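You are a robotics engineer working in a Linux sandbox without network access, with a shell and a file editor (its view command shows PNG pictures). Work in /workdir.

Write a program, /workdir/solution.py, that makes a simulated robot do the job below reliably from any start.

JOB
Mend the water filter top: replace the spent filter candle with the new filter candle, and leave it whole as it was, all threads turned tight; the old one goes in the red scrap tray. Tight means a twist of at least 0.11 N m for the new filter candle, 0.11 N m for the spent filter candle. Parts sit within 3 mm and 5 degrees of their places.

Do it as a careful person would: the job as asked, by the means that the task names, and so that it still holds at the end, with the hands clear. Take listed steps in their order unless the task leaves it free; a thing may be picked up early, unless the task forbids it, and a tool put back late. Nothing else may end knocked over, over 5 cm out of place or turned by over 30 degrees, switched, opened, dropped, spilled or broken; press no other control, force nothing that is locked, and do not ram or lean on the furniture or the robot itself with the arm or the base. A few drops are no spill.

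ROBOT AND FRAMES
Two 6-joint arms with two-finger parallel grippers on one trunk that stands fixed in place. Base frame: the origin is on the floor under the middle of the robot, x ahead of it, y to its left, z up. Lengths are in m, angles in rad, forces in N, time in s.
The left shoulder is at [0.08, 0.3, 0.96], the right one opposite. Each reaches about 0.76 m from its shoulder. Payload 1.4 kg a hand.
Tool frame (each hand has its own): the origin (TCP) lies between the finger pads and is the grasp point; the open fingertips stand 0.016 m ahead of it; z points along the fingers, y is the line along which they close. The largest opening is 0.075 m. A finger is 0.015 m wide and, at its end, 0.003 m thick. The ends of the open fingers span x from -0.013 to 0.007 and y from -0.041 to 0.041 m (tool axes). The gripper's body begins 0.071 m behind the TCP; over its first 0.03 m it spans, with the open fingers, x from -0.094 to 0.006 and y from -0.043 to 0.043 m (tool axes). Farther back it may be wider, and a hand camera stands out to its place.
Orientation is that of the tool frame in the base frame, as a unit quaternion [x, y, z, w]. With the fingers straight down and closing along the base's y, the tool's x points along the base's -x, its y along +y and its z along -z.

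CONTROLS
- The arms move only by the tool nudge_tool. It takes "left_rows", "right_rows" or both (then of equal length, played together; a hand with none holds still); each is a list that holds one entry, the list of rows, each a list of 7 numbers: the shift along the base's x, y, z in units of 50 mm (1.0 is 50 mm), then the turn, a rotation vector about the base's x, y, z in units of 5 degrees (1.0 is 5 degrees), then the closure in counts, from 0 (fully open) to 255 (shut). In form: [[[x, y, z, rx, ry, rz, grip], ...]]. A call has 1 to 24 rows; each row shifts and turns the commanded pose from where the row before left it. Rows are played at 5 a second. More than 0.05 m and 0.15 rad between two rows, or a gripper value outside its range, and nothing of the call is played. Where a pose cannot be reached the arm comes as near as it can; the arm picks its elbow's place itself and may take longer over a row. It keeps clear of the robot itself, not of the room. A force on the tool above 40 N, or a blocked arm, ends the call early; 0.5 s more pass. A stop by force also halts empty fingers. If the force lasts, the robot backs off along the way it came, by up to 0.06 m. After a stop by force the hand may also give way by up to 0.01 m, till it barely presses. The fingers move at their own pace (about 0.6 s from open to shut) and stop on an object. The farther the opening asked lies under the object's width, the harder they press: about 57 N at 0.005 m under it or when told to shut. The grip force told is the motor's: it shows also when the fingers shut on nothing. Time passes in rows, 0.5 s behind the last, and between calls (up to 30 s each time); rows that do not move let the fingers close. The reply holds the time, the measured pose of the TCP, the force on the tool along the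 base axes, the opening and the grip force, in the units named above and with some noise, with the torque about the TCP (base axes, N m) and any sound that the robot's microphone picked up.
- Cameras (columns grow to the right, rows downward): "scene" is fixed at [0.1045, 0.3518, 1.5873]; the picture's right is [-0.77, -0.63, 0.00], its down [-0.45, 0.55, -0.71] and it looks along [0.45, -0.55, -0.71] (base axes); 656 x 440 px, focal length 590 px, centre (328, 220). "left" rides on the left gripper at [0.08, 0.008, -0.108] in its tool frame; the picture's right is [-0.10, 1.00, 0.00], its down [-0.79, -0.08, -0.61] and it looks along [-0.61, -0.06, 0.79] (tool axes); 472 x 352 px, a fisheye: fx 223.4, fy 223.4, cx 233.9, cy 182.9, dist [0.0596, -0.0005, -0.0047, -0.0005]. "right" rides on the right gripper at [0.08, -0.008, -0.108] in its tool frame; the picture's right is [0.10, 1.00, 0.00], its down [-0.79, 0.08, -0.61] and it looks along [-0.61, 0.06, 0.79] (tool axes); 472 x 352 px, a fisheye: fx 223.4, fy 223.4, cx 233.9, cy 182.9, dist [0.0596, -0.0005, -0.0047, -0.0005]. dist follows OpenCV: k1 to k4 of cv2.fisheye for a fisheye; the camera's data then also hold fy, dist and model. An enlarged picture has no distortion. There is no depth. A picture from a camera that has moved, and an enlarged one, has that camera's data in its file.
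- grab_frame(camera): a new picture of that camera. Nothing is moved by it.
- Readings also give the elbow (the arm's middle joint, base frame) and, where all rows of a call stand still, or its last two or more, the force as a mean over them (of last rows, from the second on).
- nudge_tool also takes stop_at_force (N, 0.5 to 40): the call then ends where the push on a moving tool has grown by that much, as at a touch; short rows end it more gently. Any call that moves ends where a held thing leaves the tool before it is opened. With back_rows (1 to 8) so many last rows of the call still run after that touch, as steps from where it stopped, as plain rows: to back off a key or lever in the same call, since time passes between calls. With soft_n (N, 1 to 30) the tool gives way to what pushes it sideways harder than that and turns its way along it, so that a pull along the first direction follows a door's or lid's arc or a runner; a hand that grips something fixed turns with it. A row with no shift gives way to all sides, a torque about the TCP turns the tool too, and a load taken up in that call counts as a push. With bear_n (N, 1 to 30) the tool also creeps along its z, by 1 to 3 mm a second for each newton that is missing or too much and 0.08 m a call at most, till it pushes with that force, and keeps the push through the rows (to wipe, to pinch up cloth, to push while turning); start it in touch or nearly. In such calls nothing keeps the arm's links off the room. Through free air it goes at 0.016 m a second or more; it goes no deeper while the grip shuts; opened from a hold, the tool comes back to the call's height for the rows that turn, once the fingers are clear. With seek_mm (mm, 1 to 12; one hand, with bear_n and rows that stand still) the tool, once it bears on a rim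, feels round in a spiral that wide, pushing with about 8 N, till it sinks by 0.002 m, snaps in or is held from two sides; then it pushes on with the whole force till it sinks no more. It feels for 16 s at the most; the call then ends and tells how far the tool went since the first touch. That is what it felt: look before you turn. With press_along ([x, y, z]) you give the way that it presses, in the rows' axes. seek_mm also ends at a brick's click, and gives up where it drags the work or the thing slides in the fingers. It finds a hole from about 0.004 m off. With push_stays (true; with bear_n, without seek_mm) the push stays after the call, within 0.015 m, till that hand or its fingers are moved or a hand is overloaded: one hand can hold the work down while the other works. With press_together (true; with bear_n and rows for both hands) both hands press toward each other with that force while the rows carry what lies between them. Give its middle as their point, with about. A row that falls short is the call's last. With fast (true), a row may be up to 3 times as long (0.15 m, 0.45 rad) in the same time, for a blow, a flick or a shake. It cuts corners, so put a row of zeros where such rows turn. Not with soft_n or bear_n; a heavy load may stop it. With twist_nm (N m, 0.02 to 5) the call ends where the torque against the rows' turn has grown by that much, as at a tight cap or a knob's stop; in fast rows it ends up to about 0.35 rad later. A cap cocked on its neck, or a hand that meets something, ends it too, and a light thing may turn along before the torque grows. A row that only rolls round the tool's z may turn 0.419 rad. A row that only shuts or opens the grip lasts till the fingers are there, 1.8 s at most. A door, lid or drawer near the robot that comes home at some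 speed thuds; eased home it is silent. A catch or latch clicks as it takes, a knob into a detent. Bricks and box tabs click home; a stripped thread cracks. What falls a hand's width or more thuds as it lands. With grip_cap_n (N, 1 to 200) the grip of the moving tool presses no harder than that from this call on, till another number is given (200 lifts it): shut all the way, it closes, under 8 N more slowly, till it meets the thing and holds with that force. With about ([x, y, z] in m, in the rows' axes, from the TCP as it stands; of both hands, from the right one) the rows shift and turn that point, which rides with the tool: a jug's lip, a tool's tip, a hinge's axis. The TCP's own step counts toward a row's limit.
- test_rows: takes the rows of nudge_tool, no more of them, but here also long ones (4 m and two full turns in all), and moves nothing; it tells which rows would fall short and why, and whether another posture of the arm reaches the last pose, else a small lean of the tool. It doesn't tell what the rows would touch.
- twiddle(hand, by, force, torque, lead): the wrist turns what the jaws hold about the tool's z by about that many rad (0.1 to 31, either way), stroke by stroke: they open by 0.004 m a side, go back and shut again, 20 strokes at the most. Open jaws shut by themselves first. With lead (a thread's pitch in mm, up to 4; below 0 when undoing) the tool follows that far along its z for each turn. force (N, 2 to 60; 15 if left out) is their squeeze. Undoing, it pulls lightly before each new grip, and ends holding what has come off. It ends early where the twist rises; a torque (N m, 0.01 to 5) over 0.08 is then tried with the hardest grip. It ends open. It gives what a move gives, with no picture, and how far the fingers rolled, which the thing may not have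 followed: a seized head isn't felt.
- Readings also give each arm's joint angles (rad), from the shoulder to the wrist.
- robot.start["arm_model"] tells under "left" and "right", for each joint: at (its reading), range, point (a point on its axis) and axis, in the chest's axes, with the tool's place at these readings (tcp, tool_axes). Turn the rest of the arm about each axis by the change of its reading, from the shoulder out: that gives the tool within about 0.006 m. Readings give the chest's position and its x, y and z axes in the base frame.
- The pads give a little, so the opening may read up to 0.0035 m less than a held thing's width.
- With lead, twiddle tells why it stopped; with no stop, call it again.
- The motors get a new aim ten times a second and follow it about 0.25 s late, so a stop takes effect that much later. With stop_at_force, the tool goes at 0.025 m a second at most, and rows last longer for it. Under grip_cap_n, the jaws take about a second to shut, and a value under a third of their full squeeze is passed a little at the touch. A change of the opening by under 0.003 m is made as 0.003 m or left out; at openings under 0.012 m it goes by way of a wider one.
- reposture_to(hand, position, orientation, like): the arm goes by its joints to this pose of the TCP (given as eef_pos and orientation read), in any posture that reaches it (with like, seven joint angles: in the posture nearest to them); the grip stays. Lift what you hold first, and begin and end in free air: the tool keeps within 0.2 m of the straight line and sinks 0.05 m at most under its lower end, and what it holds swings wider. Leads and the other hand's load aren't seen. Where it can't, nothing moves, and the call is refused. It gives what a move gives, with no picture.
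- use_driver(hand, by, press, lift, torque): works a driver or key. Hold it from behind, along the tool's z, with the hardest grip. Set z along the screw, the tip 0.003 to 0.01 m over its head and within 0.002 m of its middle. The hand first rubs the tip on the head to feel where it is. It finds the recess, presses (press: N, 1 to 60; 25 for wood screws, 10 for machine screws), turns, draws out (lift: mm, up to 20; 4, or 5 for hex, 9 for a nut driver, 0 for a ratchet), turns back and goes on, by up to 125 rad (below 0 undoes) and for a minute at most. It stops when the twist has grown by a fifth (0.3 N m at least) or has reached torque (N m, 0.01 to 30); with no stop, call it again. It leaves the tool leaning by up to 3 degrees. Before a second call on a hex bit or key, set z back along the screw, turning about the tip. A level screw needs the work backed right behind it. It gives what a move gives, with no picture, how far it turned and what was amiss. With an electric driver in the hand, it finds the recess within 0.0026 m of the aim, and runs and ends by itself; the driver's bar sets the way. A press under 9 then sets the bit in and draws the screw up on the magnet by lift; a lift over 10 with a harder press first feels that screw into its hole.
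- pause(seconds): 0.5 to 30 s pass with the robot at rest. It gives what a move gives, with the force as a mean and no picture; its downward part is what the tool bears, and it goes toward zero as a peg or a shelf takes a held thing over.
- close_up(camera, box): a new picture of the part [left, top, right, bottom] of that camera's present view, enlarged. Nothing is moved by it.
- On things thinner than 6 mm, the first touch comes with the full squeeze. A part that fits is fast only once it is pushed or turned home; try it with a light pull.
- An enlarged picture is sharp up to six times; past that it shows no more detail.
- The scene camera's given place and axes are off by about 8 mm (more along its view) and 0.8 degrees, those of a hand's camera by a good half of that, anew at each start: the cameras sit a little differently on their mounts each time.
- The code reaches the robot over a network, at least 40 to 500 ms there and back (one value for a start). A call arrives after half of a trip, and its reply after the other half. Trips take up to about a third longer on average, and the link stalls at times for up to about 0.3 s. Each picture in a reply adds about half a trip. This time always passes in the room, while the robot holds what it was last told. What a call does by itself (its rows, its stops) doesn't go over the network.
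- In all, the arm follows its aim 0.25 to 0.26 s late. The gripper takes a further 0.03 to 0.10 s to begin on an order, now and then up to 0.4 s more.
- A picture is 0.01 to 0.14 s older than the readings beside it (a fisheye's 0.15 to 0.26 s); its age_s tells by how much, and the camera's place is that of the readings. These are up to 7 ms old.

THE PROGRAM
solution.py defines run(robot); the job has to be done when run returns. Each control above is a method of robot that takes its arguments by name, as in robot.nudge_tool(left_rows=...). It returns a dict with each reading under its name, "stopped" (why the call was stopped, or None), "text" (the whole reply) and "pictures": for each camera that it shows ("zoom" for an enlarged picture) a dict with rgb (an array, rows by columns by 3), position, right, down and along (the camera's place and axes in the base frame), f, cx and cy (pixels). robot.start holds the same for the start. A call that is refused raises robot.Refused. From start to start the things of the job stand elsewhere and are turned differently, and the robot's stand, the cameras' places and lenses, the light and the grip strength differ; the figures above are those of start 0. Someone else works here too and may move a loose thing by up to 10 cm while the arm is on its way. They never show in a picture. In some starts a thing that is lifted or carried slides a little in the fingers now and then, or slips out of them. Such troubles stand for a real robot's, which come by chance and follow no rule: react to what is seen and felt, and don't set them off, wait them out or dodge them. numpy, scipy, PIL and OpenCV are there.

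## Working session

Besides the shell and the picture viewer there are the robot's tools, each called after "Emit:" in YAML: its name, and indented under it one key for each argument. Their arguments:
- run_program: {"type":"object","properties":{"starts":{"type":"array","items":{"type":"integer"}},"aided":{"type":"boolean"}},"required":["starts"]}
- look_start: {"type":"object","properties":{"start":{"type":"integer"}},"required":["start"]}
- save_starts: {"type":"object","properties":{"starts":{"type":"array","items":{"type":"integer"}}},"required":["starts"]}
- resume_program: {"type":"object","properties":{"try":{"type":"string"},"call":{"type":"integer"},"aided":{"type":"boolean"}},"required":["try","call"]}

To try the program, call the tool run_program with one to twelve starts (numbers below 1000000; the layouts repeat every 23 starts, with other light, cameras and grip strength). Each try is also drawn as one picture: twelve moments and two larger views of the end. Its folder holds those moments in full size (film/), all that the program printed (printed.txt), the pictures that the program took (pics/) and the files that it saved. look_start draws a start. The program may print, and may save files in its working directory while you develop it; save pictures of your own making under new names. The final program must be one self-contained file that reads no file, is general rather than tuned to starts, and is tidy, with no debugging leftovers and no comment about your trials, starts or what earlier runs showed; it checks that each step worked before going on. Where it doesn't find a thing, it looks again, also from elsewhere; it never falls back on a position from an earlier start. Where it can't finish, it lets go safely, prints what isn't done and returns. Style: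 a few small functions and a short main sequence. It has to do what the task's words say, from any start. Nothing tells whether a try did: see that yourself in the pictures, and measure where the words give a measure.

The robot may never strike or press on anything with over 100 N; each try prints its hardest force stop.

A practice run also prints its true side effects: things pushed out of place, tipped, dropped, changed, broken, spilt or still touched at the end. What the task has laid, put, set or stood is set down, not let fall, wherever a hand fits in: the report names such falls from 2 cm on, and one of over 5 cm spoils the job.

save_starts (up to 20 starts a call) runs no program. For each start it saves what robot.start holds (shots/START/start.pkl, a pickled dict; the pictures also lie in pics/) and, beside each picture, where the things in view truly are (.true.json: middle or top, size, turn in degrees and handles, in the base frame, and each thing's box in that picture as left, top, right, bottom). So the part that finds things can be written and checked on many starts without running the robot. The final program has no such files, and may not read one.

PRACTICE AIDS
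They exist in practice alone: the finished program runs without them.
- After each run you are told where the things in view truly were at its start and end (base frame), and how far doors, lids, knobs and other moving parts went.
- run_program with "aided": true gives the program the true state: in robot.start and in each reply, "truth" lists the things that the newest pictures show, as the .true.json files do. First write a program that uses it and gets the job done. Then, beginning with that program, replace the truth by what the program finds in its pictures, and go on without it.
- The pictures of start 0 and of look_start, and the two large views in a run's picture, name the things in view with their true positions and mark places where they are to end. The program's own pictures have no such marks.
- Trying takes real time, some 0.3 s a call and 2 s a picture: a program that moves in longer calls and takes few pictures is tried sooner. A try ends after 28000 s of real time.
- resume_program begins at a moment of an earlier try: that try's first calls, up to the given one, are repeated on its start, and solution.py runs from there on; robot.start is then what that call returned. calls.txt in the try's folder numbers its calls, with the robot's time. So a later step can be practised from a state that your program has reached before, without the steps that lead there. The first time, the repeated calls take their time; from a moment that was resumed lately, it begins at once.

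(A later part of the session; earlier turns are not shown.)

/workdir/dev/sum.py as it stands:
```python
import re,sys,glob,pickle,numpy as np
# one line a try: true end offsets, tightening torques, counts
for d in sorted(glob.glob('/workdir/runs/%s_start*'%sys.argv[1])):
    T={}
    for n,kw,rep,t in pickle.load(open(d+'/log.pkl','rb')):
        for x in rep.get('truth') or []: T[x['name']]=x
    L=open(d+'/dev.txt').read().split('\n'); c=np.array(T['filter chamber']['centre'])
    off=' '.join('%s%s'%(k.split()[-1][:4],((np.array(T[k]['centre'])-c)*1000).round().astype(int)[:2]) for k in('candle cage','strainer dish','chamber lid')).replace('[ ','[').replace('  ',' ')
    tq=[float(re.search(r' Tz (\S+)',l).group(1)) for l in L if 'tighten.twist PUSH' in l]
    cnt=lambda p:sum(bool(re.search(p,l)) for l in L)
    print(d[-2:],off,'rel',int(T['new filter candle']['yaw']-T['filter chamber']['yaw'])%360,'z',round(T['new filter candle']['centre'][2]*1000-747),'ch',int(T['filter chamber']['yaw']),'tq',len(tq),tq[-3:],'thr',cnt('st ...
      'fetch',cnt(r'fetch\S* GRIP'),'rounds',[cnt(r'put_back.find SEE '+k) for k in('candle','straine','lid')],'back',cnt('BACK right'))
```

Emit:
run_program:
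  starts: [207,185,186,187,188,189,190,191,192,193,194,195]
  aided: true

```text
start 207: the program ran to its end; ended at 738 s after 500 calls; force stops 0; side effects: none; picture: runs/025_start207/film.png
truly, at the start (base frame, m): chamber lid middle [0.547, -0.31, 0.889], turned -90.0 degrees; new filter candle middle [0.505, 0.145, 0.774], turned 13.0 degrees; red scrap tray top [0.532, -0.123, 0.751], turned 66.0 degrees; filter chamber middle [0.547, -0.31, 0.808], turned -90.0 degrees; scrap tray middle [0.532, -0.123, 0.762], turned -24.0 degrees; filter work board middle [0.547, -0.11, 0.748], turned -90.0 degrees
truly, at the end (base frame, m): candle cage middle [0.543, -0.308, 0.804], turned -90.0 degrees; strainer dish middle [0.543, -0.307, 0.862], turned -90.0 degrees; chamber lid middle [0.544, -0.308, 0.889], turned -90.0 degrees; new filter candle middle [0.543, -0.307, 0.795], turned 109.0 degrees; spent filter candle middle [0.533, -0.12, 0.785], turned -76.0 degrees; red scrap tray top [0.532, -0.123, 0.751], turned 66.0 degrees; filter chamber middle [0.543, -0.307, 0.808], turned -89.0 degrees; scrap tray middle [0.532, -0.123, 0.762], turned -24.0 degrees; filter work board middle [0.547, -0.11, 0.748], turned -90.0 degrees
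calls 501 pictures 62 time 737.8 real 1312

start 185: the program ran to its end; ended at 809 s after 494 calls; force stops 0; side effects: none; picture: runs/025_start185/film.png
truly, at the start (base frame, m): chamber lid middle [0.497, -0.21, 0.889], turned -90.0 degrees; new filter candle middle [0.478, 0.26, 0.774], turned 141.0 degrees; red scrap tray top [0.516, 0.066, 0.751], turned 14.0 degrees; scrap tray middle [0.516, 0.066, 0.762], turned -76.0 degrees
truly, at the end (base frame, m): candle cage middle [0.49, -0.212, 0.804], turned -91.0 degrees; strainer dish middle [0.491, -0.211, 0.862], turned -91.0 degrees; carbon cartridge middle [0.491, -0.212, 0.871], turned -91.0 degrees; chamber lid middle [0.492, -0.211, 0.889], turned -89.0 degrees; new filter candle middle [0.49, -0.211, 0.795], turned 123.0 degrees; spent filter candle middle [0.521, 0.07, 0.785], turned -70.0 degrees; red scrap tray top [0.518, 0.067, 0.751], turned 14.0 degrees; filter chamber middle [0.49, -0.211, 0.808], turned -95.0 degrees; scrap tray middle [0.518, 0.067, 0.762], turned -76.0 degrees
calls 495 pictures 65 time 808.7 real 1417

start 186: the program ran to its end; ended at 809 s after 538 calls; force stops 0; side effects: none; picture: runs/025_start186/film.png
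truly, at the start (base frame, m): chamber lid middle [0.497, -0.21, 0.889], turned -90.0 degrees; new filter candle middle [0.46, 0.299, 0.774], turned 96.0 degrees; red scrap tray top [0.426, 0.114, 0.751], turned 137.0 degrees; scrap tray middle [0.426, 0.114, 0.762], turned 47.0 degrees; filter work board middle [0.497, -0.01, 0.748], turned -90.0 degrees; filter chamber middle [0.497, -0.21, 0.808], turned -90.0 degrees
truly, at the end (base frame, m): candle cage middle [0.499, -0.211, 0.804], turned -91.0 degrees; strainer dish middle [0.498, -0.211, 0.862], turned -91.0 degrees; carbon cartridge middle [0.498, -0.21, 0.871], turned -91.0 degrees; chamber lid middle [0.5, -0.21, 0.889], turned -90.0 degrees; new filter candle middle [0.498, -0.211, 0.795], turned 122.0 degrees; spent filter candle middle [0.434, 0.122, 0.785], turned -53.0 degrees; red scrap tray top [0.43, 0.116, 0.751], turned 137.0 degrees; filter chamber middle [0.498, -0.211, 0.808], turned -91.0 degrees; scrap tray middle [0.43, 0.116, 0.762], turned 47.0 degrees
calls 539 pictures 70 time 808.8 real 1362

start 187: the program ran to its end; ended at 876 s after 525 calls; force stops 0; side effects: none; picture: runs/025_start187/film.png
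truly, at the start (base frame, m): chamber lid middle [0.547, -0.36, 0.889], turned -90.0 degrees; new filter candle middle [0.507, 0.055, 0.774], turned -102.0 degrees; red scrap tray top [0.502, -0.084, 0.751], turned -89.0 degrees; washing basket middle [0.62, 0.455, 0.78], turned 0.0 degrees; green school t-shirt middle [0.623, 0.461, 0.769], its own corners (two of the hem, then the upper outer ends) [[0.636, 0.428, 0.745], [0.64, 0.454, 0.74], [0.708, 0.519, 0.74], [0.521, 0.434, 0.74]], the middle of its top edge [0.605, 0.505, 0.741], 22% lying open
truly, at the end (base frame, m): candle cage middle [0.549, -0.358, 0.804], turned -88.0 degrees; strainer dish middle [0.548, -0.357, 0.862], turned -86.0 degrees; chamber lid middle [0.549, -0.358, 0.889], turned -86.0 degrees; new filter candle middle [0.549, -0.357, 0.795], turned 101.0 degrees; spent filter candle middle [0.507, -0.081, 0.785], turned -53.0 degrees; red scrap tray top [0.502, -0.084, 0.751], turned -89.0 degrees; filter chamber middle [0.549, -0.357, 0.808], turned -95.0 degrees; scrap tray middle [0.502, -0.084, 0.762], turned -179.0 degrees; filter work board middle [0.547, -0.16, 0.748], turned -90.0 degrees; washing basket middle [0.62, 0.455, 0.78], turned 0.0 degrees; green school t-shirt middle [0.623, 0.461, 0.769], its own corners (two of the hem, then the upper outer ends) [[0.636, 0.428, 0.745], [0.64, 0.454, 0.74], [0.708, 0.519, 0.74], [0.521, 0.434, 0.74]], the middle of its top edge [0.605, 0.505, 0.741], 22% lying open
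calls 526 pictures 63 time 875.6 real 1415

start 188: the program ran to its end; ended at 834 s after 553 calls; force stops 0; side effects: none; picture: runs/025_start188/film.png
truly, at the start (base frame, m): chamber lid middle [0.547, -0.36, 0.889], turned -90.0 degrees; new filter candle middle [0.525, 0.168, 0.774], turned -118.0 degrees; red scrap tray top [0.547, -0.108, 0.751], turned 97.0 degrees; washing basket middle [0.62, 0.455, 0.78], turned 0.0 degrees; green school t-shirt middle [0.623, 0.461, 0.769], its own corners (two of the hem, then the upper outer ends) [[0.636, 0.428, 0.745], [0.64, 0.454, 0.74], [0.708, 0.519, 0.74], [0.521, 0.434, 0.74]], the middle of its top edge [0.605, 0.505, 0.741], 22% lying open
truly, at the end (base frame, m): candle cage middle [0.544, -0.357, 0.804], turned -87.0 degrees; strainer dish middle [0.543, -0.357, 0.862], turned -90.0 degrees; chamber lid middle [0.545, -0.358, 0.889], turned -89.0 degrees; new filter candle middle [0.545, -0.356, 0.795], turned 107.0 degrees; spent filter candle middle [0.555, -0.102, 0.785], turned -61.0 degrees; red scrap tray top [0.547, -0.108, 0.751], turned 97.0 degrees; filter chamber middle [0.545, -0.356, 0.808], turned -90.0 degrees; filter work board middle [0.547, -0.16, 0.748], turned -90.0 degrees; scrap tray middle [0.547, -0.108, 0.762], turned 7.0 degrees; washing basket middle [0.62, 0.455, 0.78], turned 0.0 degrees; green school t-shirt middle [0.623, 0.461, 0.769], its own corners (two of the hem, then the upper outer ends) [[0.636, 0.428, 0.745], [0.64, 0.454, 0.74], [0.708, 0.519, 0.74], [0.521, 0.434, 0.74]], the middle of its top edge [0.605, 0.505, 0.741], 22% lying open
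calls 554 pictures 66 time 833.9 real 1383

start 189: the program ran to its end; ended at 856 s after 494 calls; force stops 0; side effects: none; picture: runs/025_start189/film.png
truly, at the start (base frame, m): chamber lid middle [0.497, -0.31, 0.889], turned -90.0 degrees; new filter candle middle [0.484, 0.198, 0.774], turned -46.0 degrees; red scrap tray top [0.41, 0.018, 0.751], turned 10.0 degrees; filter chamber middle [0.497, -0.31, 0.808], turned -90.0 degrees; scrap tray middle [0.41, 0.018, 0.762], turned -80.0 degrees; filter work board middle [0.497, -0.11, 0.748], turned -90.0 degrees; washing basket middle [0.57, 0.505, 0.78], turned 0.0 degrees; green school t-shirt middle [0.573, 0.511, 0.769], its own corners (two of the hem, then the upper outer ends) [[0.586, 0.478, 0.745], [0.59, 0.504, 0.74], [0.658, 0.569, 0.74], [0.471, 0.484, 0.74]], the middle of its top edge [0.555, 0.555, 0.741], 22% lying open
truly, at the end (base frame, m): candle cage middle [0.495, -0.311, 0.804], turned -93.0 degrees; strainer dish middle [0.495, -0.31, 0.862], turned -90.0 degrees; chamber lid middle [0.495, -0.311, 0.889], turned -90.0 degrees; new filter candle middle [0.494, -0.311, 0.795], turned 95.0 degrees; spent filter candle middle [0.41, 0.02, 0.785], turned -47.0 degrees; red scrap tray top [0.41, 0.018, 0.751], turned 9.0 degrees; filter chamber middle [0.494, -0.311, 0.808], turned -92.0 degrees; scrap tray middle [0.41, 0.018, 0.762], turned -81.0 degrees; filter work board middle [0.497, -0.11, 0.748], turned -90.0 degrees; washing basket middle [0.57, 0.505, 0.78], turned 0.0 degrees; green school t-shirt middle [0.573, 0.511, 0.769], its own corners (two of the hem, then the upper outer ends) [[0.586, 0.478, 0.745], [0.59, 0.504, 0.74], [0.658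, 0.569, 0.74], [0.471, 0.484, 0.74]], the middle of its top edge [0.555, 0.555, 0.741], 22% lying open
calls 495 pictures 61 time 856.3 real 1388

start 190: the program ran to its end; ended at 741 s after 511 calls; force stops 0; side effects: none; picture: runs/025_start190/film.png
truly, at the start (base frame, m): chamber lid middle [0.547, -0.36, 0.889], turned -90.0 degrees; new filter candle middle [0.498, 0.117, 0.774], turned -151.0 degrees; red scrap tray top [0.596, -0.148, 0.751], turned -74.0 degrees; filter chamber middle [0.547, -0.36, 0.808], turned -90.0 degrees; filter work board middle [0.547, -0.16, 0.748], turned -90.0 degrees; washing basket middle [0.62, 0.455, 0.78], turned 0.0 degrees; green school t-shirt middle [0.623, 0.461, 0.769], its own corners (two of the hem, then the upper outer ends) [[0.636, 0.428, 0.745], [0.64, 0.454, 0.74], [0.708, 0.519, 0.74], [0.521, 0.434, 0.74]], the middle of its top edge [0.605, 0.505, 0.741], 22% lying open
truly, at the end (base frame, m): candle cage middle [0.54, -0.357, 0.804], turned -88.0 degrees; strainer dish middle [0.54, -0.357, 0.862], turned -85.0 degrees; chamber lid middle [0.54, -0.357, 0.889], turned -89.0 degrees; new filter candle middle [0.541, -0.357, 0.795], turned 90.0 degrees; spent filter candle middle [0.602, -0.146, 0.785], turned -60.0 degrees; red scrap tray top [0.597, -0.148, 0.751], turned -74.0 degrees; filter chamber middle [0.541, -0.357, 0.808], turned -91.0 degrees; filter work board middle [0.547, -0.16, 0.748], turned -90.0 degrees; scrap tray middle [0.597, -0.148, 0.762], turned -164.0 degrees; washing basket middle [0.62, 0.455, 0.78], turned 0.0 degrees; green school t-shirt middle [0.623, 0.461, 0.769], its own corners (two of the hem, then the upper outer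 ends) [[0.636, 0.428, 0.745], [0.64, 0.454, 0.74], [0.708, 0.519, 0.74], [0.521, 0.434, 0.74]], the middle of its top edge [0.605, 0.505, 0.741], 22% lying open
stopped in row 7 (right hand): the held thing left the tool; the commanded pose is now the measured one
calls 512 pictures 66 time 741.2 real 1299

start 191: the program ran to its end; ended at 745 s after 503 calls; force stops 0; side effects: none; picture: runs/025_start191/film.png
truly, at the start (base frame, m): chamber lid middle [0.397, -0.26, 0.889], turned -90.0 degrees; new filter candle middle [0.408, 0.266, 0.774], turned -18.0 degrees; red scrap tray top [0.431, -0.011, 0.751], turned -139.0 degrees; filter chamber middle [0.397, -0.26, 0.808], turned -90.0 degrees; filter work board middle [0.397, -0.06, 0.748], turned -90.0 degrees; scrap tray middle [0.431, -0.011, 0.762], turned 131.0 degrees; washing basket middle [0.47, 0.555, 0.78], turned 0.0 degrees; green school t-shirt middle [0.473, 0.561, 0.769], its own corners (two of the hem, then the upper outer ends) [[0.486, 0.528, 0.745], [0.49, 0.554, 0.74], [0.558, 0.619, 0.74], [0.371, 0.534, 0.74]], the middle of its top edge [0.455, 0.605, 0.741], 22% lying open
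truly, at the end (base frame, m): candle cage middle [0.391, -0.26, 0.804], turned -89.0 degrees; chamber lid middle [0.392, -0.259, 0.889], turned -90.0 degrees; new filter candle middle [0.39, -0.26, 0.795], turned -50.0 degrees; spent filter candle middle [0.432, -0.011, 0.785], turned -59.0 degrees; red scrap tray top [0.431, -0.011, 0.751], turned -139.0 degrees; filter chamber middle [0.39, -0.26, 0.808], turned -95.0 degrees; filter work board middle [0.397, -0.06, 0.748], turned -90.0 degrees; washing basket middle [0.47, 0.555, 0.78], turned 0.0 degrees; green school t-shirt middle [0.473, 0.561, 0.769], its own corners (two of the hem, then the upper outer ends) [[0.486, 0.528, 0.745], [0.49, 0.554, 0.74], [0.558, 0.619, 0.74], [0.371, 0.534, 0.74]], the middle of its top edge [0.455, 0.605, 0.741], 22% lying open; scrap tray middle [0.431, -0.011, 0.762], turned 131.0 degrees
calls 504 pictures 63 time 744.5 real 1275

start 192: the program ran to its end; ended at 968 s after 540 calls; force stops 0; side effects: none; picture: runs/025_start192/film.png
truly, at the start (base frame, m): chamber lid middle [0.497, -0.36, 0.889], turned -90.0 degrees; new filter candle middle [0.502, 0.064, 0.774], turned 17.0 degrees; red scrap tray top [0.493, -0.172, 0.751], turned -68.0 degrees; filter chamber middle [0.497, -0.36, 0.808], turned -90.0 degrees; scrap tray middle [0.493, -0.172, 0.762], turned -158.0 degrees; filter work board middle [0.497, -0.16, 0.748], turned -90.0 degrees; green school t-shirt middle [0.573, 0.461, 0.769], its own corners (two of the hem, then the upper outer ends) [[0.586, 0.428, 0.745], [0.59, 0.454, 0.74], [0.658, 0.519, 0.74], [0.471, 0.434, 0.74]], the middle of its top edge [0.555, 0.505, 0.741], 22% lying open; washing basket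 middle [0.57, 0.455, 0.78], turned 0.0 degrees
truly, at the end (base frame, m): candle cage middle [0.493, -0.356, 0.804], turned -89.0 degrees; strainer dish middle [0.493, -0.355, 0.862], turned -88.0 degrees; carbon cartridge middle [0.493, -0.354, 0.871], turned -88.0 degrees; chamber lid middle [0.495, -0.356, 0.889], turned -88.0 degrees; new filter candle middle [0.494, -0.356, 0.795], turned 97.0 degrees; spent filter candle middle [0.496, -0.17, 0.785], turned -71.0 degrees; red scrap tray top [0.493, -0.172, 0.751], turned -68.0 degrees; filter chamber middle [0.494, -0.356, 0.808], turned -92.0 degrees; scrap tray middle [0.493, -0.172, 0.762], turned -158.0 degrees; filter work board middle [0.497, -0.16, 0.748], turned -90.0 degrees; green school t-shirt middle [0.573, 0.461, 0.769], its own corners (two of the hem, then the upper outer ends) [[0.586, 0.428, 0.745], [0.59, 0.454, 0.74], [0.658, 0.519, 0.74], [0.471, 0.434, 0.74]], the middle of its top edge [0.555, 0.505, 0.741], 22% lying open; washing basket middle [0.57, 0.455, 0.78], turned 0.0 degrees
calls 541 pictures 71 time 968.2 real 1512

start 193: the program ran to its end; ended at 848 s after 529 calls; force stops 0; side effects: none; picture: runs/025_start193/film.png
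truly, at the start (base frame, m): chamber lid middle [0.547, -0.31, 0.889], turned -90.0 degrees; new filter candle middle [0.545, 0.16, 0.774], turned 94.0 degrees; red scrap tray top [0.477, 0.004, 0.751], turned -131.0 degrees; filter chamber middle [0.547, -0.31, 0.808], turned -90.0 degrees; filter work board middle [0.547, -0.11, 0.748], turned -90.0 degrees; scrap tray middle [0.477, 0.004, 0.762], turned 139.0 degrees
truly, at the end (base frame, m): candle cage middle [0.545, -0.309, 0.804], turned -88.0 degrees; strainer dish middle [0.543, -0.308, 0.862], turned -90.0 degrees; chamber lid middle [0.545, -0.31, 0.889], turned -90.0 degrees; new filter candle middle [0.544, -0.309, 0.795], turned 109.0 degrees; spent filter candle middle [0.479, 0.003, 0.785], turned -50.0 degrees; red scrap tray top [0.477, 0.004, 0.751], turned -131.0 degrees; filter chamber middle [0.544, -0.309, 0.808], turned -93.0 degrees; filter work board middle [0.547, -0.11, 0.748], turned -90.0 degrees; scrap tray middle [0.477, 0.004, 0.762], turned 139.0 degrees
calls 530 pictures 68 time 848.3 real 1457

start 194: the program ran to its end; ended at 412 s after 238 calls; force stops 0; side effects: fl old was dropped, not set down; picture: runs/025_start194/film.png
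truly, at the start (base frame, m): chamber lid middle [0.497, -0.26, 0.889], turned -90.0 degrees; new filter candle middle [0.497, 0.183, 0.774], turned 13.0 degrees; red scrap tray top [0.421, 0.029, 0.751], turned 159.0 degrees; filter chamber middle [0.497, -0.26, 0.808], turned -90.0 degrees; scrap tray middle [0.421, 0.029, 0.762], turned 69.0 degrees; filter work board middle [0.497, -0.06, 0.748], turned -90.0 degrees
truly, at the end (base frame, m): candle cage middle [0.363, -0.262, 0.794], turned -88.0 degrees; strainer dish middle [0.39, -0.409, 0.757], turned -114.0 degrees; carbon cartridge middle [0.39, -0.409, 0.766], turned -114.0 degrees; chamber lid middle [0.357, -0.606, 0.76], turned -141.0 degrees; new filter candle middle [0.497, 0.184, 0.774], turned 13.0 degrees; spent filter candle middle [0.516, -0.26, 0.802], turned -95.0 degrees; red scrap tray top [0.421, 0.029, 0.751], turned 159.0 degrees; filter chamber middle [0.498, -0.261, 0.808], turned -89.0 degrees; scrap tray middle [0.421, 0.029, 0.762], turned 69.0 degrees; filter work board middle [0.497, -0.06, 0.748], turned -90.0 degrees
stopped in row 8 (right hand): the held thing left the tool; the commanded pose is now the measured one
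the spent candle is not where it was
stopped in row 1 (right hand): the held thing left the tool; the commanded pose is now the measured one
Stopped: stopped in row 1 (right hand): the held thing left the tool; the commanded pose is now the measured one. Not done: put it in the scrap tray; set up the left arm; fit the new candle; screw it tight; put back the cage; put back the dish; put back the lid
calls 239 pictures 34 time 412.0 real 689

start 195: the program ran to its end; ended at 747 s after 477 calls; force stops 0; side effects: none; picture: runs/025_start195/film.png
truly, at the start (base frame, m): chamber lid middle [0.447, -0.31, 0.889], turned -90.0 degrees; new filter candle middle [0.429, 0.233, 0.774], turned 8.0 degrees; red scrap tray top [0.417, 0.002, 0.751], turned -36.0 degrees; filter chamber middle [0.447, -0.31, 0.808], turned -90.0 degrees; filter work board middle [0.447, -0.11, 0.748], turned -90.0 degrees; green school t-shirt middle [0.523, 0.511, 0.769], its own corners (two of the hem, then the upper outer ends) [[0.536, 0.478, 0.745], [0.54, 0.504, 0.74], [0.608, 0.569, 0.74], [0.421, 0.484, 0.74]], the middle of its top edge [0.505, 0.555, 0.741], 22% lying open; washing basket middle [0.52, 0.505, 0.78], turned 0.0 degrees; scrap tray middle [0.417, 0.002, 0.762], turned -126.0 degrees
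truly, at the end (base frame, m): candle cage middle [0.446, -0.31, 0.804], turned -90.0 degrees; strainer dish middle [0.444, -0.31, 0.862], turned -90.0 degrees; carbon cartridge middle [0.444, -0.311, 0.871], turned -90.0 degrees; chamber lid middle [0.446, -0.31, 0.889], turned -90.0 degrees; new filter candle middle [0.445, -0.31, 0.795], turned 155.0 degrees; spent filter candle middle [0.418, 0.004, 0.785], turned -43.0 degrees; red scrap tray top [0.417, 0.002, 0.751], turned -36.0 degrees; filter chamber middle [0.445, -0.31, 0.808], turned -92.0 degrees; filter work board middle [0.447, -0.11, 0.748], turned -90.0 degrees; green school t-shirt middle [0.523, 0.511, 0.769], its own corners (two of the hem, then the upper outer ends) [[0.536, 0.478, 0.745], [0.54, 0.504, 0.74], [0.608, 0.569, 0.74], [0.421, 0.484, 0.74]], the middle of its top edge [0.505, 0.555, 0.741], 22% lying open; washing basket middle [0.52, 0.505, 0.78], turned 0.0 degrees; scrap tray middle [0.417, 0.002, 0.762], turned -126.0 degrees
calls 478 pictures 61 time 746.9 real 1336
```

```bash
cd /workdir; python3 dev/tq2.py 025 2>&1 | tail -60; python3 dev/sum.py 025 2>&1 | tail -15
```

```text
025_start185 -17:0.10(-90) -10:0.17(-90) -4:0.16(-90) 1:0.19(-90) 1:0.38(-94) 1:0.55(-95) end 1.0
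025_start186 -20:0.13(-88) -14:0.14(-88) -7:0.15(-88) -2:0.23(-88) 0:0.41(-89) 0:0.37(-91) end 0.0
025_start187 -17:0.09(-90) -11:0.13(-90) -5:0.16(-90) 1:0.16(-90) 1:0.50(-93) 0:0.45(-95) end 0.0
025_start188 -20:0.09(-87) -14:0.08(-87) -8:0.18(-87) -3:0.13(-87) 0:0.40(-88) 0:0.51(-90) end 0.0
025_start189 -5:0.11(-88) 1:0.14(-88) 6:0.20(-88) 12:0.23(-88) 14:0.39(-91) 14:0.43(-92) end 14.0
025_start190 -22:0.09(-90) -17:0.10(-90) -11:0.18(-90) -6:0.18(-90) -1:0.33(-90) -1:0.48(-91) end -1.0
025_start191 -15:0.13(-90) -8:0.17(-90) -3:0.17(-90) 1:0.19(-90) 4:0.35(-93) 3:0.42(-95) end 3.0
025_start192 -18:0.11(-87) -12:0.21(-87) -6:0.20(-87) -1:0.22(-87) 0:0.35(-91) 0:0.40(-92) end 0.0
025_start193 -20:0.11(-90) -14:0.15(-90) -8:0.17(-90) -2:0.21(-90) 0:0.38(-92) 0:0.45(-93) end 0.0
025_start195 -22:0.08(-90) -15:0.15(-90) -10:0.20(-90) -4:0.19(-90) 0:0.44(-90) -1:0.44(-92) end -1.0
025_start207 -22:0.08(-89) -16:0.12(-89) -10:0.11(-89) -5:0.16(-89) 0:0.36(-89) 0:0.50(-89) end 0.0
85 cage[0 -1] dish[1 0] lid[2 0] rel 218 z 48 ch -95 tq 37 [0.19, 0.38, 0.55] thr 1 off 1 fetch 2 rounds [1, 1, 1] back 0
86 cage[1 0] dish[0 0] lid[2 1] rel 213 z 48 ch -91 tq 37 [0.23, 0.41, 0.37] thr 1 off 1 fetch 2 rounds [1, 1, 3] back 0
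87 cage[0 -1] dish[-1 0] lid[0 -1] rel 196 z 48 ch -95 tq 37 [0.16, 0.5, 0.45] thr 1 off 1 fetch 1 rounds [1, 3, 2] back 0
88 cage[-1 -1] dish[-2 -1] lid[0 -2] rel 197 z 48 ch -90 tq 37 [0.13, 0.4, 0.51] thr 1 off 1 fetch 1 rounds [1, 3, 3] back 0
89 cage[1 0] dish[1 1] lid[1 0] rel 187 z 48 ch -92 tq 40 [0.23, 0.39, 0.43] thr 1 off 1 fetch 1 rounds [1, 1, 2] back 0
90 cage[-1 0] dish[-1 0] lid[-1 0] rel 181 z 48 ch -91 tq 37 [0.18, 0.33, 0.48] thr 1 off 1 fetch 1 rounds [1, 3, 1] back 1
91 cage[1 0] dish[1 0] lid[2 1] rel 45 z 48 ch -95 tq 38 [0.19, 0.35, 0.42] thr 1 off 1 fetch 1 rounds [1, 1, 3] back 0
92 cage[-1 0] dish[-1 1] lid[1 0] rel 189 z 48 ch -92 tq 38 [0.22, 0.35, 0.4] thr 1 off 1 fetch 2 rounds [1, 2, 3] back 0
93 cage[1 0] dish[-1 1] lid[1 -1] rel 202 z 48 ch -93 tq 37 [0.21, 0.38, 0.45] thr 1 off 1 fetch 2 rounds [1, 1, 3] back 0
94 cage[-135  -1] dish[-108 -148] lid[-141 -345] rel 102 z 27 ch -89 tq 0 [] thr 0 off 1 fetch 0 rounds [0, 0, 0] back 3
95 cage[1 0] dish[-1 0] lid[1 0] rel 247 z 48 ch -92 tq 37 [0.19, 0.44, 0.44] thr 1 off 1 fetch 1 rounds [1, 1, 2] back 0
07 cage[0 -1] dish[0 0] lid[1 -1] rel 198 z 48 ch -89 tq 37 [0.16, 0.36, 0.5] thr 1 off 1 fetch 1 rounds [1, 3, 1] back 0
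```

```bash
cd /workdir; ls runs | tail -30; ls runs/025_start194; cat runs/025_start194/printed.txt | tail -40; wc -l runs/025_start194/dev.txt; wc -l src/*
```

```text
022_start18
022_start184
022_start19
022_start20
022_start21
022_start22
024_start35
024_start36
024_start37
024_start38
024_start40
024_start41
024_start42
024_start43
024_start44
024_start59
024_start60
024_start83
025_start185
025_start186
025_start187
025_start188
025_start189
025_start190
025_start191
025_start192
025_start193
025_start194
025_start195
025_start207
calls.txt
dev.txt
extra.pkl
film
film.png
log.pkl
pics
printed.txt
solution.py
stopped in row 8 (right hand): the held thing left the tool; the commanded pose is now the measured one
the spent candle is not where it was
stopped in row 1 (right hand): the held thing left the tool; the commanded pose is now the measured one
Stopped: stopped in row 1 (right hand): the held thing left the tool; the commanded pose is now the measured one. Not done: put it in the scrap tray; set up the left arm; fit the new candle; screw it tight; put back the cage; put back the dish; put back the lid
calls 239 pictures 34 time 412.0 real 689
94 runs/025_start194/dev.txt
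   76 src/a_geom.py
  201 src/b_arm.py
  189 src/c_vision.py
  213 src/d_parts.py
  533 src/e_job.py
 1212 total
```

```bash
cd /workdir; cat src/a_geom.py src/b_arm.py src/c_vision.py
```

```text
"""Replace the spent candle of a water filter top and put the top together again.

Each arm first calibrates itself against the work board with its hand camera. Things are found by
fitting their outlines to that camera's pictures. The right arm takes the top apart and rebuilds it;
the left one picks up the new candle and hands it over.
"""
import cv2
import numpy as np
from scipy.linalg import block_diag
from scipy.ndimage import map_coordinates
from scipy.optimize import least_squares, lsq_linear
from scipy.spatial.transform import Rotation

DEG = np.pi / 180
UP = np.array([0.0, 0.0, 1.0])


class Trouble(Exception):
    """A step did not work."""


# ---------------------------------------------------------------- poses (4 x 4)

def pose(at=(0, 0, 0), turn=(0, 0, 0)):
    T = np.eye(4)
    T[:3, :3] = cv2.Rodrigues(np.array(turn, float))[0]
    T[:3, 3] = at
    return T


def turn_of(T):
    return Rotation.from_matrix(T[:3, :3]).as_rotvec()


def inv(T):
    return np.linalg.inv(T)


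def apply(T, points):
    return np.asarray(points) @ T[:3, :3].T + T[:3, 3]


def norm(v):
    return np.linalg.norm(v, axis=-1)


def unit(v):
    return v / (norm(v)[..., None] + 1e-12)


def step(A, B):
    """Shift and turn, in the outer axes, that lead from pose A to pose B."""
    return np.r_[B[:3, 3] - A[:3, 3], turn_of(B @ inv(A))]


def stepped(T, by):
    """T shifted and turned about its own origin, in the outer axes."""
    out = pose(turn=np.r_[by, 0, 0, 0][3:6]) @ T
    out[:3, 3] = T[:3, 3] + by[:3]
    return out


def raised(T, height):
    return stepped(T, height * UP)


def footprint(T):
    """The level pose on the board below T."""
    return pose(T[:3, 3] * [1, 1, 0], turn_of(T) * UP)


def pointing(at, heading, lean=0.0):
    """Fingers down with the camera behind them, then leant forward along the heading."""
    return pose(at, heading * UP) @ pose(turn=(0, np.pi - lean, 0))


# ---------------------------------------------------------------- arms

JOINTS = [0, 1, 3, 4, 5, 6]
FRICTION = np.array([0.27, 0.85, 0.8, 0.5, 0.55, 0.4]) * DEG  # how far each joint trails its aim
JOINT_DOUBT = np.array([4, 0.7, 0.7, 4, 3, 4]) * DEG  # how far each joint may lie from its reading
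STIFFNESS = np.array([80, 80, 80, 10, 10, 10])  # N m a radian
MARGIN = 0.025  # aims keep this far from the joints' limits, and targets twice as far
OPEN = 0.075
IN_FRONT = np.array([0.5, 0, 0.747])  # where the search for the work board begins
WAITING = np.array([0.3, 0.3, 1.02])  # where the left hand waits, and the right one opposite


def parts_of(way, pace):
    """Fractions that cut a way into rows of at most `pace` times the longest row."""
    count = int(max(norm(way[:3]) / 0.05, norm(way[3:]) / 0.15) / pace) + 1
    return np.arange(1, count + 1) / count


class Arm:
    """One arm, moved in the frame of the work board (origin in the middle of its top)."""

    def __init__(self, robot, side, readings):
        self.robot, self.side, self.readings = robot, side, readings
        self.mirror = np.array([1, 1 if side == "left" else -1, 1])
        model = robot.start["arm_model"][side]
        chest = np.array(robot.start["chest position"])
        self.rest = np.array(model["at"])[JOINTS]
        self.low, self.high = np.array(model["range"])[JOINTS].T + [[2 * MARGIN], [-2 * MARGIN]]
        self.low[2] = 0.42  # the elbow is straight at about 0.15
        self.pivots = np.array(model["point"])[JOINTS] + chest
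        self.axes = unit(np.array(model["axis"])[JOINTS])
        tool = Rotation.from_matrix(np.transpose(model["tool_axes"])).as_rotvec()
        self.tool = pose(model["tcp"] + chest, tool)
        self.errors = np.r_[np.zeros(6), -IN_FRONT]  # six joint offsets, then the shift from base to board
        self.known = self.errors  # the same without rough guesses, and its covariance
        self.doubt = np.diag(np.r_[JOINT_DOUBT, 0.2, 0.2, 0.01] ** 2)
        self.mount = self.told_mount(robot.start["pictures"][side])
        self.mount[:3, 3] = self.mirror * (0.08, 0.008, -0.108)
        self.command = self.read_pose()
        self.target, self.way = self.joints(), np.zeros(6)  # where each joint should be, and which way it last ran
        self.sag, self.friction = np.zeros(6), FRICTION
        self.grip = 0.0
        self.load, self.hold = None, None  # the part in the hand, and the tool's pose in that part's frame

    def read(self, name):
        return np.array(self.readings[f"{self.side}_{name}"])

    def read_pose(self):
        return pose(self.read("eef_pos"), Rotation.from_quat(self.read("orientation")).as_rotvec())

    def told_mount(self, picture):
        axes = np.transpose([picture["right"], picture["down"], picture["along"]])
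        return inv(self.read_pose()) @ pose(picture["position"], Rotation.from_matrix(axes).as_rotvec())

    def joints(self):
        return self.read("joint angles")[JOINTS]

    def gap(self):
        return float(self.read("finger_gap"))

    def chain(self, q):
        """Tool pose and Jacobian at the joint angles q."""
        T, axes, pivots = np.eye(4), [], []
        for axis, pivot, angle in zip(self.axes, self.pivots, q - self.rest):
            axes.append(T[:3, :3] @ axis)
            pivots.append(apply(T, pivot))
            joint = pose(turn=axis * angle)
            joint[:3, 3] = pivot - apply(joint, pivot)
            T = T @ joint
        T = T @ self.tool
        return T, np.c_[np.cross(axes, T[:3, 3] - pivots), axes].T

    def placed(self, q, errors=None):
        """Where the tool truly is at the joint readings q."""
        errors = self.errors if errors is None else errors
        return pose(errors[6:]) @ self.chain(q + errors[:6])[0]

    def where(self, errors=None):
        q = self.joints()
        return self.placed(q, errors) @ inv(self.chain(q)[0]) @ self.read_pose()

    def solve(self, goal, q):
        """Joint readings that bring the tool nearest to the goal, and the room left to their limits."""
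        goal = pose(-self.errors[6:]) @ goal
        weights = np.repeat([10.0, 1.0], 3)
        for _ in range(30):
            T, jacobian = self.chain(q + self.errors[:6])
            miss = weights * step(T, goal)
            if norm(miss) < 2e-4:
                return q, min((q - self.low).min(), (self.high - q).min())
            damped = np.vstack([weights[:, None] * jacobian, 0.03 * np.eye(6)])
            change = lsq_linear(damped, np.r_[miss, np.zeros(6)], (self.low - q, self.high - q), "bvls").x
            q = q + change * min(1, 0.4 / (abs(change).max() + 1e-9))
        return q, -norm(miss)

    def room(self, *goals):
        """The least room to the joint limits over these poses; below zero if one is out of reach."""
        return min(self.solve(goal, self.rest)[1] for goal in goals)

    def swing(self, goal):
        """Poses on the way to a goal by the joints, for large turns."""
        return [self.placed(q) for q in np.linspace(self.target, self.solve(goal, self.rest)[0], 6)[1:]]

    def home(self, outward=0.0):
        return pointing(self.mirror * (WAITING + [0, outward, 0]) + self.errors[6:], 0)

    def carried(self):
        """The pose of the part in the hand."""
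        return self.where() @ inv(self.hold)

    def shoulder(self):
        return self.pivots[0][:2] + self.errors[6:8]

    def heading(self, point):
        """Direction from the shoulder to a point."""
        x, y = point[:2] - self.shoulder()
        return np.arctan2(y, x)

    def aims(self, goals, pace, press):
        """Commanded poses, one a row, along straight lines through the goals, pressing down with that force."""
        here, turned_at, aims = self.placed(self.target), self.joints(), [self.command]
        for goal in goals:
            way = step(here, goal)
            for part in parts_of(way, 0.8 * pace):
                last, ran = self.target, self.way
                self.target = self.solve(stepped(here, way * part), last)[0]
                runs = abs(self.target - turned_at) > 0.0012
                self.way = np.where(runs, np.sign(self.target - turned_at), ran)
                turned_at = np.where(runs, self.target, turned_at)
                lead = self.sag + self.way * self.friction - press * self.chain(self.target)[1][2] / STIFFNESS
                turns_back = any(self.way != ran)  # then the lag is taken up before the tool sets off
                for q in (last, self.target) if turns_back else (self.target,):
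                    row = step(aims[-1], self.chain(np.clip(q + lead, self.low - MARGIN, self.high + MARGIN))[0])
                    aims += [stepped(aims[-1], row * share) for share in parts_of(row, 0.98)]
            here = goal
        return aims[1:] + aims[-1:]

    def rows(self, aims):
        rows = []
        for before, aim in zip([self.command] + aims, aims):
            way = step(before, aim)
            rows.append([*map(float, way / np.repeat([0.05, 5 * DEG], 3)), self.grip])
        return rows

    def call(self, control, **arguments):
        try:
            reply = getattr(self.robot, control)(**arguments)
        except self.robot.Refused as refusal:
            raise Trouble(f"a call was refused ({refusal})")
        self.readings.update(reply)
        return reply

    def play(self, aims, **options):
        for first in range(0, len(aims), 24):
            batch = aims[first:first + 24]
            reply = self.call("nudge_tool", **{f"{self.side}_rows": [self.rows(batch)]}, **options)
            if reply["stopped"] or "out of reach" in reply["text"]:
                self.command, self.target = self.read_pose(), self.joints()
                if not reply["stopped"]:  # a stop resets the robot's own aim, falling short doesn't
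                    self.call("reposture_to", hand=self.side, position=self.read("eef_pos").tolist(),
                              orientation=self.read("orientation").tolist(), like=self.read("joint angles").tolist())
                raise Trouble(reply["stopped"] or "a pose is out of reach")
            self.command = batch[-1]

    def push(self, *goals, pace=1.2, press=0):
        """Go through the goals; the soft joints give way to whatever the hand meets."""
        self.play(self.aims(goals, pace, press))

    def move(self, *goals, pace=1.2, within=1.0, tries=7):
        """Go through free air, learn what the joints trail by and correct till the readings are that close."""
        for _ in range(tries):
            self.push(*goals, pace=pace)
            if norm(step(self.where(), self.placed(self.target))[:3]) > 0.04:
                self.relax()
                raise Trouble(f"the {self.side} hand is held back")
            short = self.target - self.joints()
            self.sag = np.clip(self.sag + 0.5 * short, -3 * DEG, 3 * DEG)
            self.friction = np.clip(self.friction + 0.2 * short * self.way, FRICTION / 2, FRICTION * 2.5)
            goals = goals[-1:]
            miss = norm(step(self.where(), goals[0]) * [1, 1, 0.4, 0.03, 0.03, 0.03])
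            if miss < within:
                return
        if miss > 0.03:
            raise Trouble(f"the {self.side} hand does not get there")

    def relax(self):
        """Stop pressing on anything: aim at where the joints are."""
        self.target, self.way = self.joints(), np.zeros(6)
        self.push(self.placed(self.target))

    def jaws(self, opening):
        self.grip = float(np.clip(255 * (1 - opening / OPEN), 0, 255))
        self.play([self.command], grip_cap_n=30)

    def look(self, hide=True):
        self.call("pause", seconds=0.5)  # a picture is older than the readings beside it
        picture = self.robot.grab_frame(camera=self.side)["pictures"][self.side]
        view = View(picture, self.where() @ self.mount)
        return hide_hand(view, self) if hide else view


# ---------------------------------------------------------------- pictures

class View:
    """A hand camera's picture with the camera's pose."""

    def __init__(self, picture, camera):
        self.camera = camera
        self.rgb = np.asarray(picture["rgb"])
        self.focus, self.centre = picture["f"], np.array([picture["cx"], picture["cy"]])
        self.lens = np.poly1d([c for k in picture["dist"][::-1] for c in (k, 0)] + [1, 0])
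        self.smooth = cv2.GaussianBlur(self.rgb.astype(np.float32), (0, 0), 0.6)
        self.usable = np.ones(self.rgb.shape[:2], np.uint8)
        v, u = np.indices(self.usable.shape)
        self.usable[np.hypot(u - self.centre[0], v - self.centre[1]) > 1.1 * self.focus] = 0
        self.usable[[0, 1, -2, -1]] = self.usable[:, [0, 1, -2, -1]] = 0

    def pixels(self, points):
        """Project points given in the camera's frame."""
        off_axis = norm(points[..., :2])[..., None] + 1e-12
        angle = np.minimum(np.arctan2(off_axis, points[..., 2:]), 1.6)
        return self.centre + self.focus * self.lens(angle) * points[..., :2] / off_axis

    def rays(self, pixels):
        """Directions, in the board's frame, that pixels look along."""
        flat = (np.asarray(pixels, float) - self.centre) / self.focus
        angles = np.linspace(0, 1.6, 400)
        angle = np.interp(norm(flat), self.lens(angles), angles)[..., None]
        return np.concatenate([np.sin(angle) * unit(flat), np.cos(angle)], -1) @ self.camera[:3, :3].T

    def on_level(self, pixels, height):
        rays = self.rays(pixels)
        return self.camera[:3, 3] + rays * ((height - self.camera[2, 3]) / np.minimum(rays[..., 2:], -0.05))

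    def sample(self, pixels):
        flat = pixels.reshape(-1, pixels.shape[-2], 2).astype(np.float32)
        colours = cv2.remap(self.smooth, flat, None, cv2.INTER_LINEAR, None, cv2.BORDER_REPLICATE)
        return colours.reshape(*pixels.shape[:-1], 3)

    def whiteness(self, points):
        """How white the picture is at points of the board's frame."""
        pixels = self.pixels(apply(inv(self.camera), points))
        colours = self.sample(pixels)
        return colours.min(-1) ** 2 / (colours.max(-1) + 1) * self.sees(pixels)

    def sees(self, pixels):
        return map_coordinates(self.usable, [pixels[..., 1], pixels[..., 0]], order=0) > 0

    def cover(self, corners):
        """Leave out the pixels within a polygon."""
        corners = [corners.round().astype(np.int32)]
        cv2.fillPoly(self.usable, corners, 0)
        cv2.polylines(self.usable, corners, True, 0, 6)

    def across(self, points, along):
        """Pixels of edge points (camera's frame) and the picture's directions across the edge."""
        pixels = self.pixels(points)
        along = unit(self.pixels(points + 1e-4 * along) - pixels)
        return pixels, along[..., ::-1] * [1, -1]

    def edges(self, pixels, across, contrast, reach):
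        """The strongest step of the expected kind within `reach` pixels of each point."""
        offsets = np.arange(-reach - 1.5, reach + 1.6, 0.5)
        colours = self.sample(pixels[:, None] + offsets[:, None] * across[:, None])
        strength = strength_of(colours[:, 4:], colours[:, :-4], contrast[:, None])
        offsets, index = offsets[2:-2], np.arange(len(pixels))
        best = np.argmax((strength * (1 - 0.4 * (offsets / reach) ** 2))[:, 1:-1], 1) + 1
        left, peak, right = (strength[index, best + k] for k in (-1, 0, 1))
        shift = offsets[best] + np.clip(0.25 * (left - right) / np.minimum(left - 2 * peak + right, -1e-6), -0.7, 0.7)
        found = pixels + shift[:, None] * across
        return found, (peak > 0.025) & (abs(shift) <= reach) & self.sees(found)


def tint(rgb):
    """Brightness, blue against yellow and green against red; light and shade change only the first."""
    logs = np.log(rgb + 12)
    return logs @ np.array([[0.15, -0.5, -1], [0.15, -0.5, 1], [0.15, 1, 0]], np.float32)


def strength_of(left, right, contrast):
    """The size of a step of colour, weighted by how well it agrees with the expected contrast."""
    agreement = (unit(tint(left) - tint(right)) * contrast).sum(-1) + 0.3 * ~contrast.any(-1)
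    return norm(left - right) / np.sqrt(60 * (left + right + 60).sum(-1)) * np.clip(0.35 + agreement, 0, 1)


def polyline(corners, contrast, count):
    """Edge samples, each a row of place, direction and the contrast of its left to its right."""
    parts = (np.arange(count)[:, None] + 0.5) / count
    return np.vstack([np.c_[a + parts * (b - a), np.tile(np.r_[unit(b - a), contrast], (count, 1))]
                      for a, b in zip(corners, corners[1:])])


def fit(view, outline, place, doubt, reaches, start=0.0):
    """Pull an outline onto the picture's edges.

    place(x) is the thing's pose in the camera's frame, where x has the mean zero and the
    covariance `doubt`; outline(eye) gives its edge samples as seen from a point of its frame.
    Each round looks for edges within its reach (pixels), the first one at x = start.
    Returns x, its covariance and the share of the outline that lies on edges.
    """
    x, prior, share = start + np.zeros(len(doubt)), np.linalg.cholesky(inv(doubt)).T, 0.0
    for reach in reaches:
        T = place(x)
        samples = outline(inv(T)[:3, 3])
        pixels, across = view.across(apply(T, samples[:, :3]), samples[:, 3:6] @ T[:3, :3].T)
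        found, good = view.edges(pixels, across, samples[:, 6:], reach)
        if good.sum() < 8:
            return x, doubt, 0.0
        slack = max(0.5, reach / 5)

        def misses(x):
            return ((view.pixels(apply(place(x), samples[good, :3])) - found[good]) * across[good]).sum(1)

        def cost(x):
            miss = misses(x) / slack
            return np.r_[np.sign(miss) * np.sqrt(np.log1p(miss ** 2)), prior @ x]

        result = least_squares(cost, x, x_scale=np.sqrt(np.diag(doubt)), max_nfev=12)
        x = result.x
        share = (abs(misses(x)) < 1).sum() / max(view.sees(pixels).sum(), 30)
    return x, inv(result.jac.T @ result.jac), share


# ---------------------------------------------------------------- calibration

FINGER_Z = np.array([16.3, 12.3, 6.3, 0.3, -9.7, -19.7, -29.7]) / 1000
FINGER_BACK_X = np.array([-4.7, -8.3, -13.8, -18.6, -24.8, -31.6, -37.9]) / 1000
FINGER_THICK = np.array([2.6, 3.4, 4.4, 5.5, 7.2, 11.2, 15.4]) / 1000
FINGER_FRONT_X = 0.0063


def finger_corners(gap):
    """Both fingers' outlines in the tool's frame, as the hand's camera sees them."""
    inner = np.c_[FINGER_BACK_X, np.full(7, gap / 2), FINGER_Z]
    outer = np.c_[np.full(7, FINGER_FRONT_X), gap / 2 + FINGER_THICK, FINGER_Z]
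    finger = np.vstack([inner[::-1], [FINGER_FRONT_X, gap / 2, FINGER_Z[0]], outer])
    return finger, finger[::-1] * [1, -1, 1]


def hide_hand(view, arm):
    """Leave out the pixels that the hand itself covers."""
    for finger, side in zip(finger_corners(arm.gap()), (1, -1)):
        root = [[FINGER_FRONT_X, side * (arm.gap() / 2 + 0.036), -0.071], [-0.065, side * arm.gap() / 2, -0.071]]
        view.cover(view.pixels(apply(inv(arm.mount), np.vstack([finger, root[::side]]))))
    body = np.linspace([-0.06, -0.08, -0.06], [-0.06, 0.08, -0.06], 9)
    view.cover(np.vstack([view.pixels(apply(inv(arm.mount), body)), [[420, 270], [420, 360], [50, 360], [50, 270]]]))
    return view


def calibrate_mount(arm, view):
    """Find the camera's place on the hand from where it shows the fingers."""
    samples = np.vstack([polyline(finger, (1, 0, 0), 3) for finger in finger_corners(arm.gap())])
    x, _, share = fit(view, lambda eye: samples, lambda x: inv(pose(x) @ arm.mount),
                      np.eye(3) * 0.005 ** 2, (16, 10, 6, 3, 2))
    if share > 0.7:
        arm.mount = pose(x) @ arm.mount
    return share > 0.7


def find_board(arm, view):
    """Rough calibration: try many places of the board against the blue top around it."""
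    rng = np.random.default_rng(0)
    samples = BOARD.outline(UP)[::2]
    outward = np.cross(samples[:, 3:6], UP)
    mean = np.zeros(6)
    spread = np.r_[np.minimum(np.sqrt(np.diag(arm.doubt)[6:]), [0.1, 0.15, 0.004]), 0.05, 0.05, 0.06]
    for width in (0.04, 0.03, 0.025, 0.02, 0.015, 0.012):
        tries = mean + spread * rng.standard_normal((2500, 6))
        turns = Rotation.from_rotvec(tries[:, 3:]).as_matrix() @ view.camera[:3, :3]
        rim = samples[:, :3] - tries[:, None, :3] - view.camera[:3, 3]
        inside, outside = (view.pixels((rim + side * width * outward) @ turns) for side in (-1, 1))
        change = np.clip(tint(view.sample(outside)) - tint(view.sample(inside)), -0.5, 0.5)[..., 1]
        best = tries[np.argsort(-(change * view.sees(inside) * view.sees(outside)).sum(1))[:40]]
        mean, spread = best.mean(0), best.std(0) * 1.2
    goal = stepped(view.camera, mean) @ inv(arm.mount)
    wrist = np.linalg.solve(arm.chain(arm.joints())[1][3:, 3:], mean[3:])
    arm.errors = arm.errors + np.r_[0, 0, 0, wrist, 0, 0, 0]
    arm.errors[6:] += step(arm.where(), goal)[:3]


def calibrate_joints(arm, view):
    """Improve the joint offsets and the board's place from the board's edges."""
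    play = np.diag(np.repeat([0.002, 0.35 * DEG], 3) ** 2)
    x, doubt, share = fit(view, BOARD.outline,
                          lambda x: inv(stepped(arm.where(arm.known + x[:9]), x[9:]) @ arm.mount),
                          block_diag(arm.doubt, play), (20, 12, 7, 4, 2, 2), np.r_[arm.errors - arm.known, np.zeros(6)])
    if share > 0.5:
        arm.errors = arm.known = arm.known + x[:9]
        arm.doubt = doubt[:9, :9]
    return share > 0.5
```

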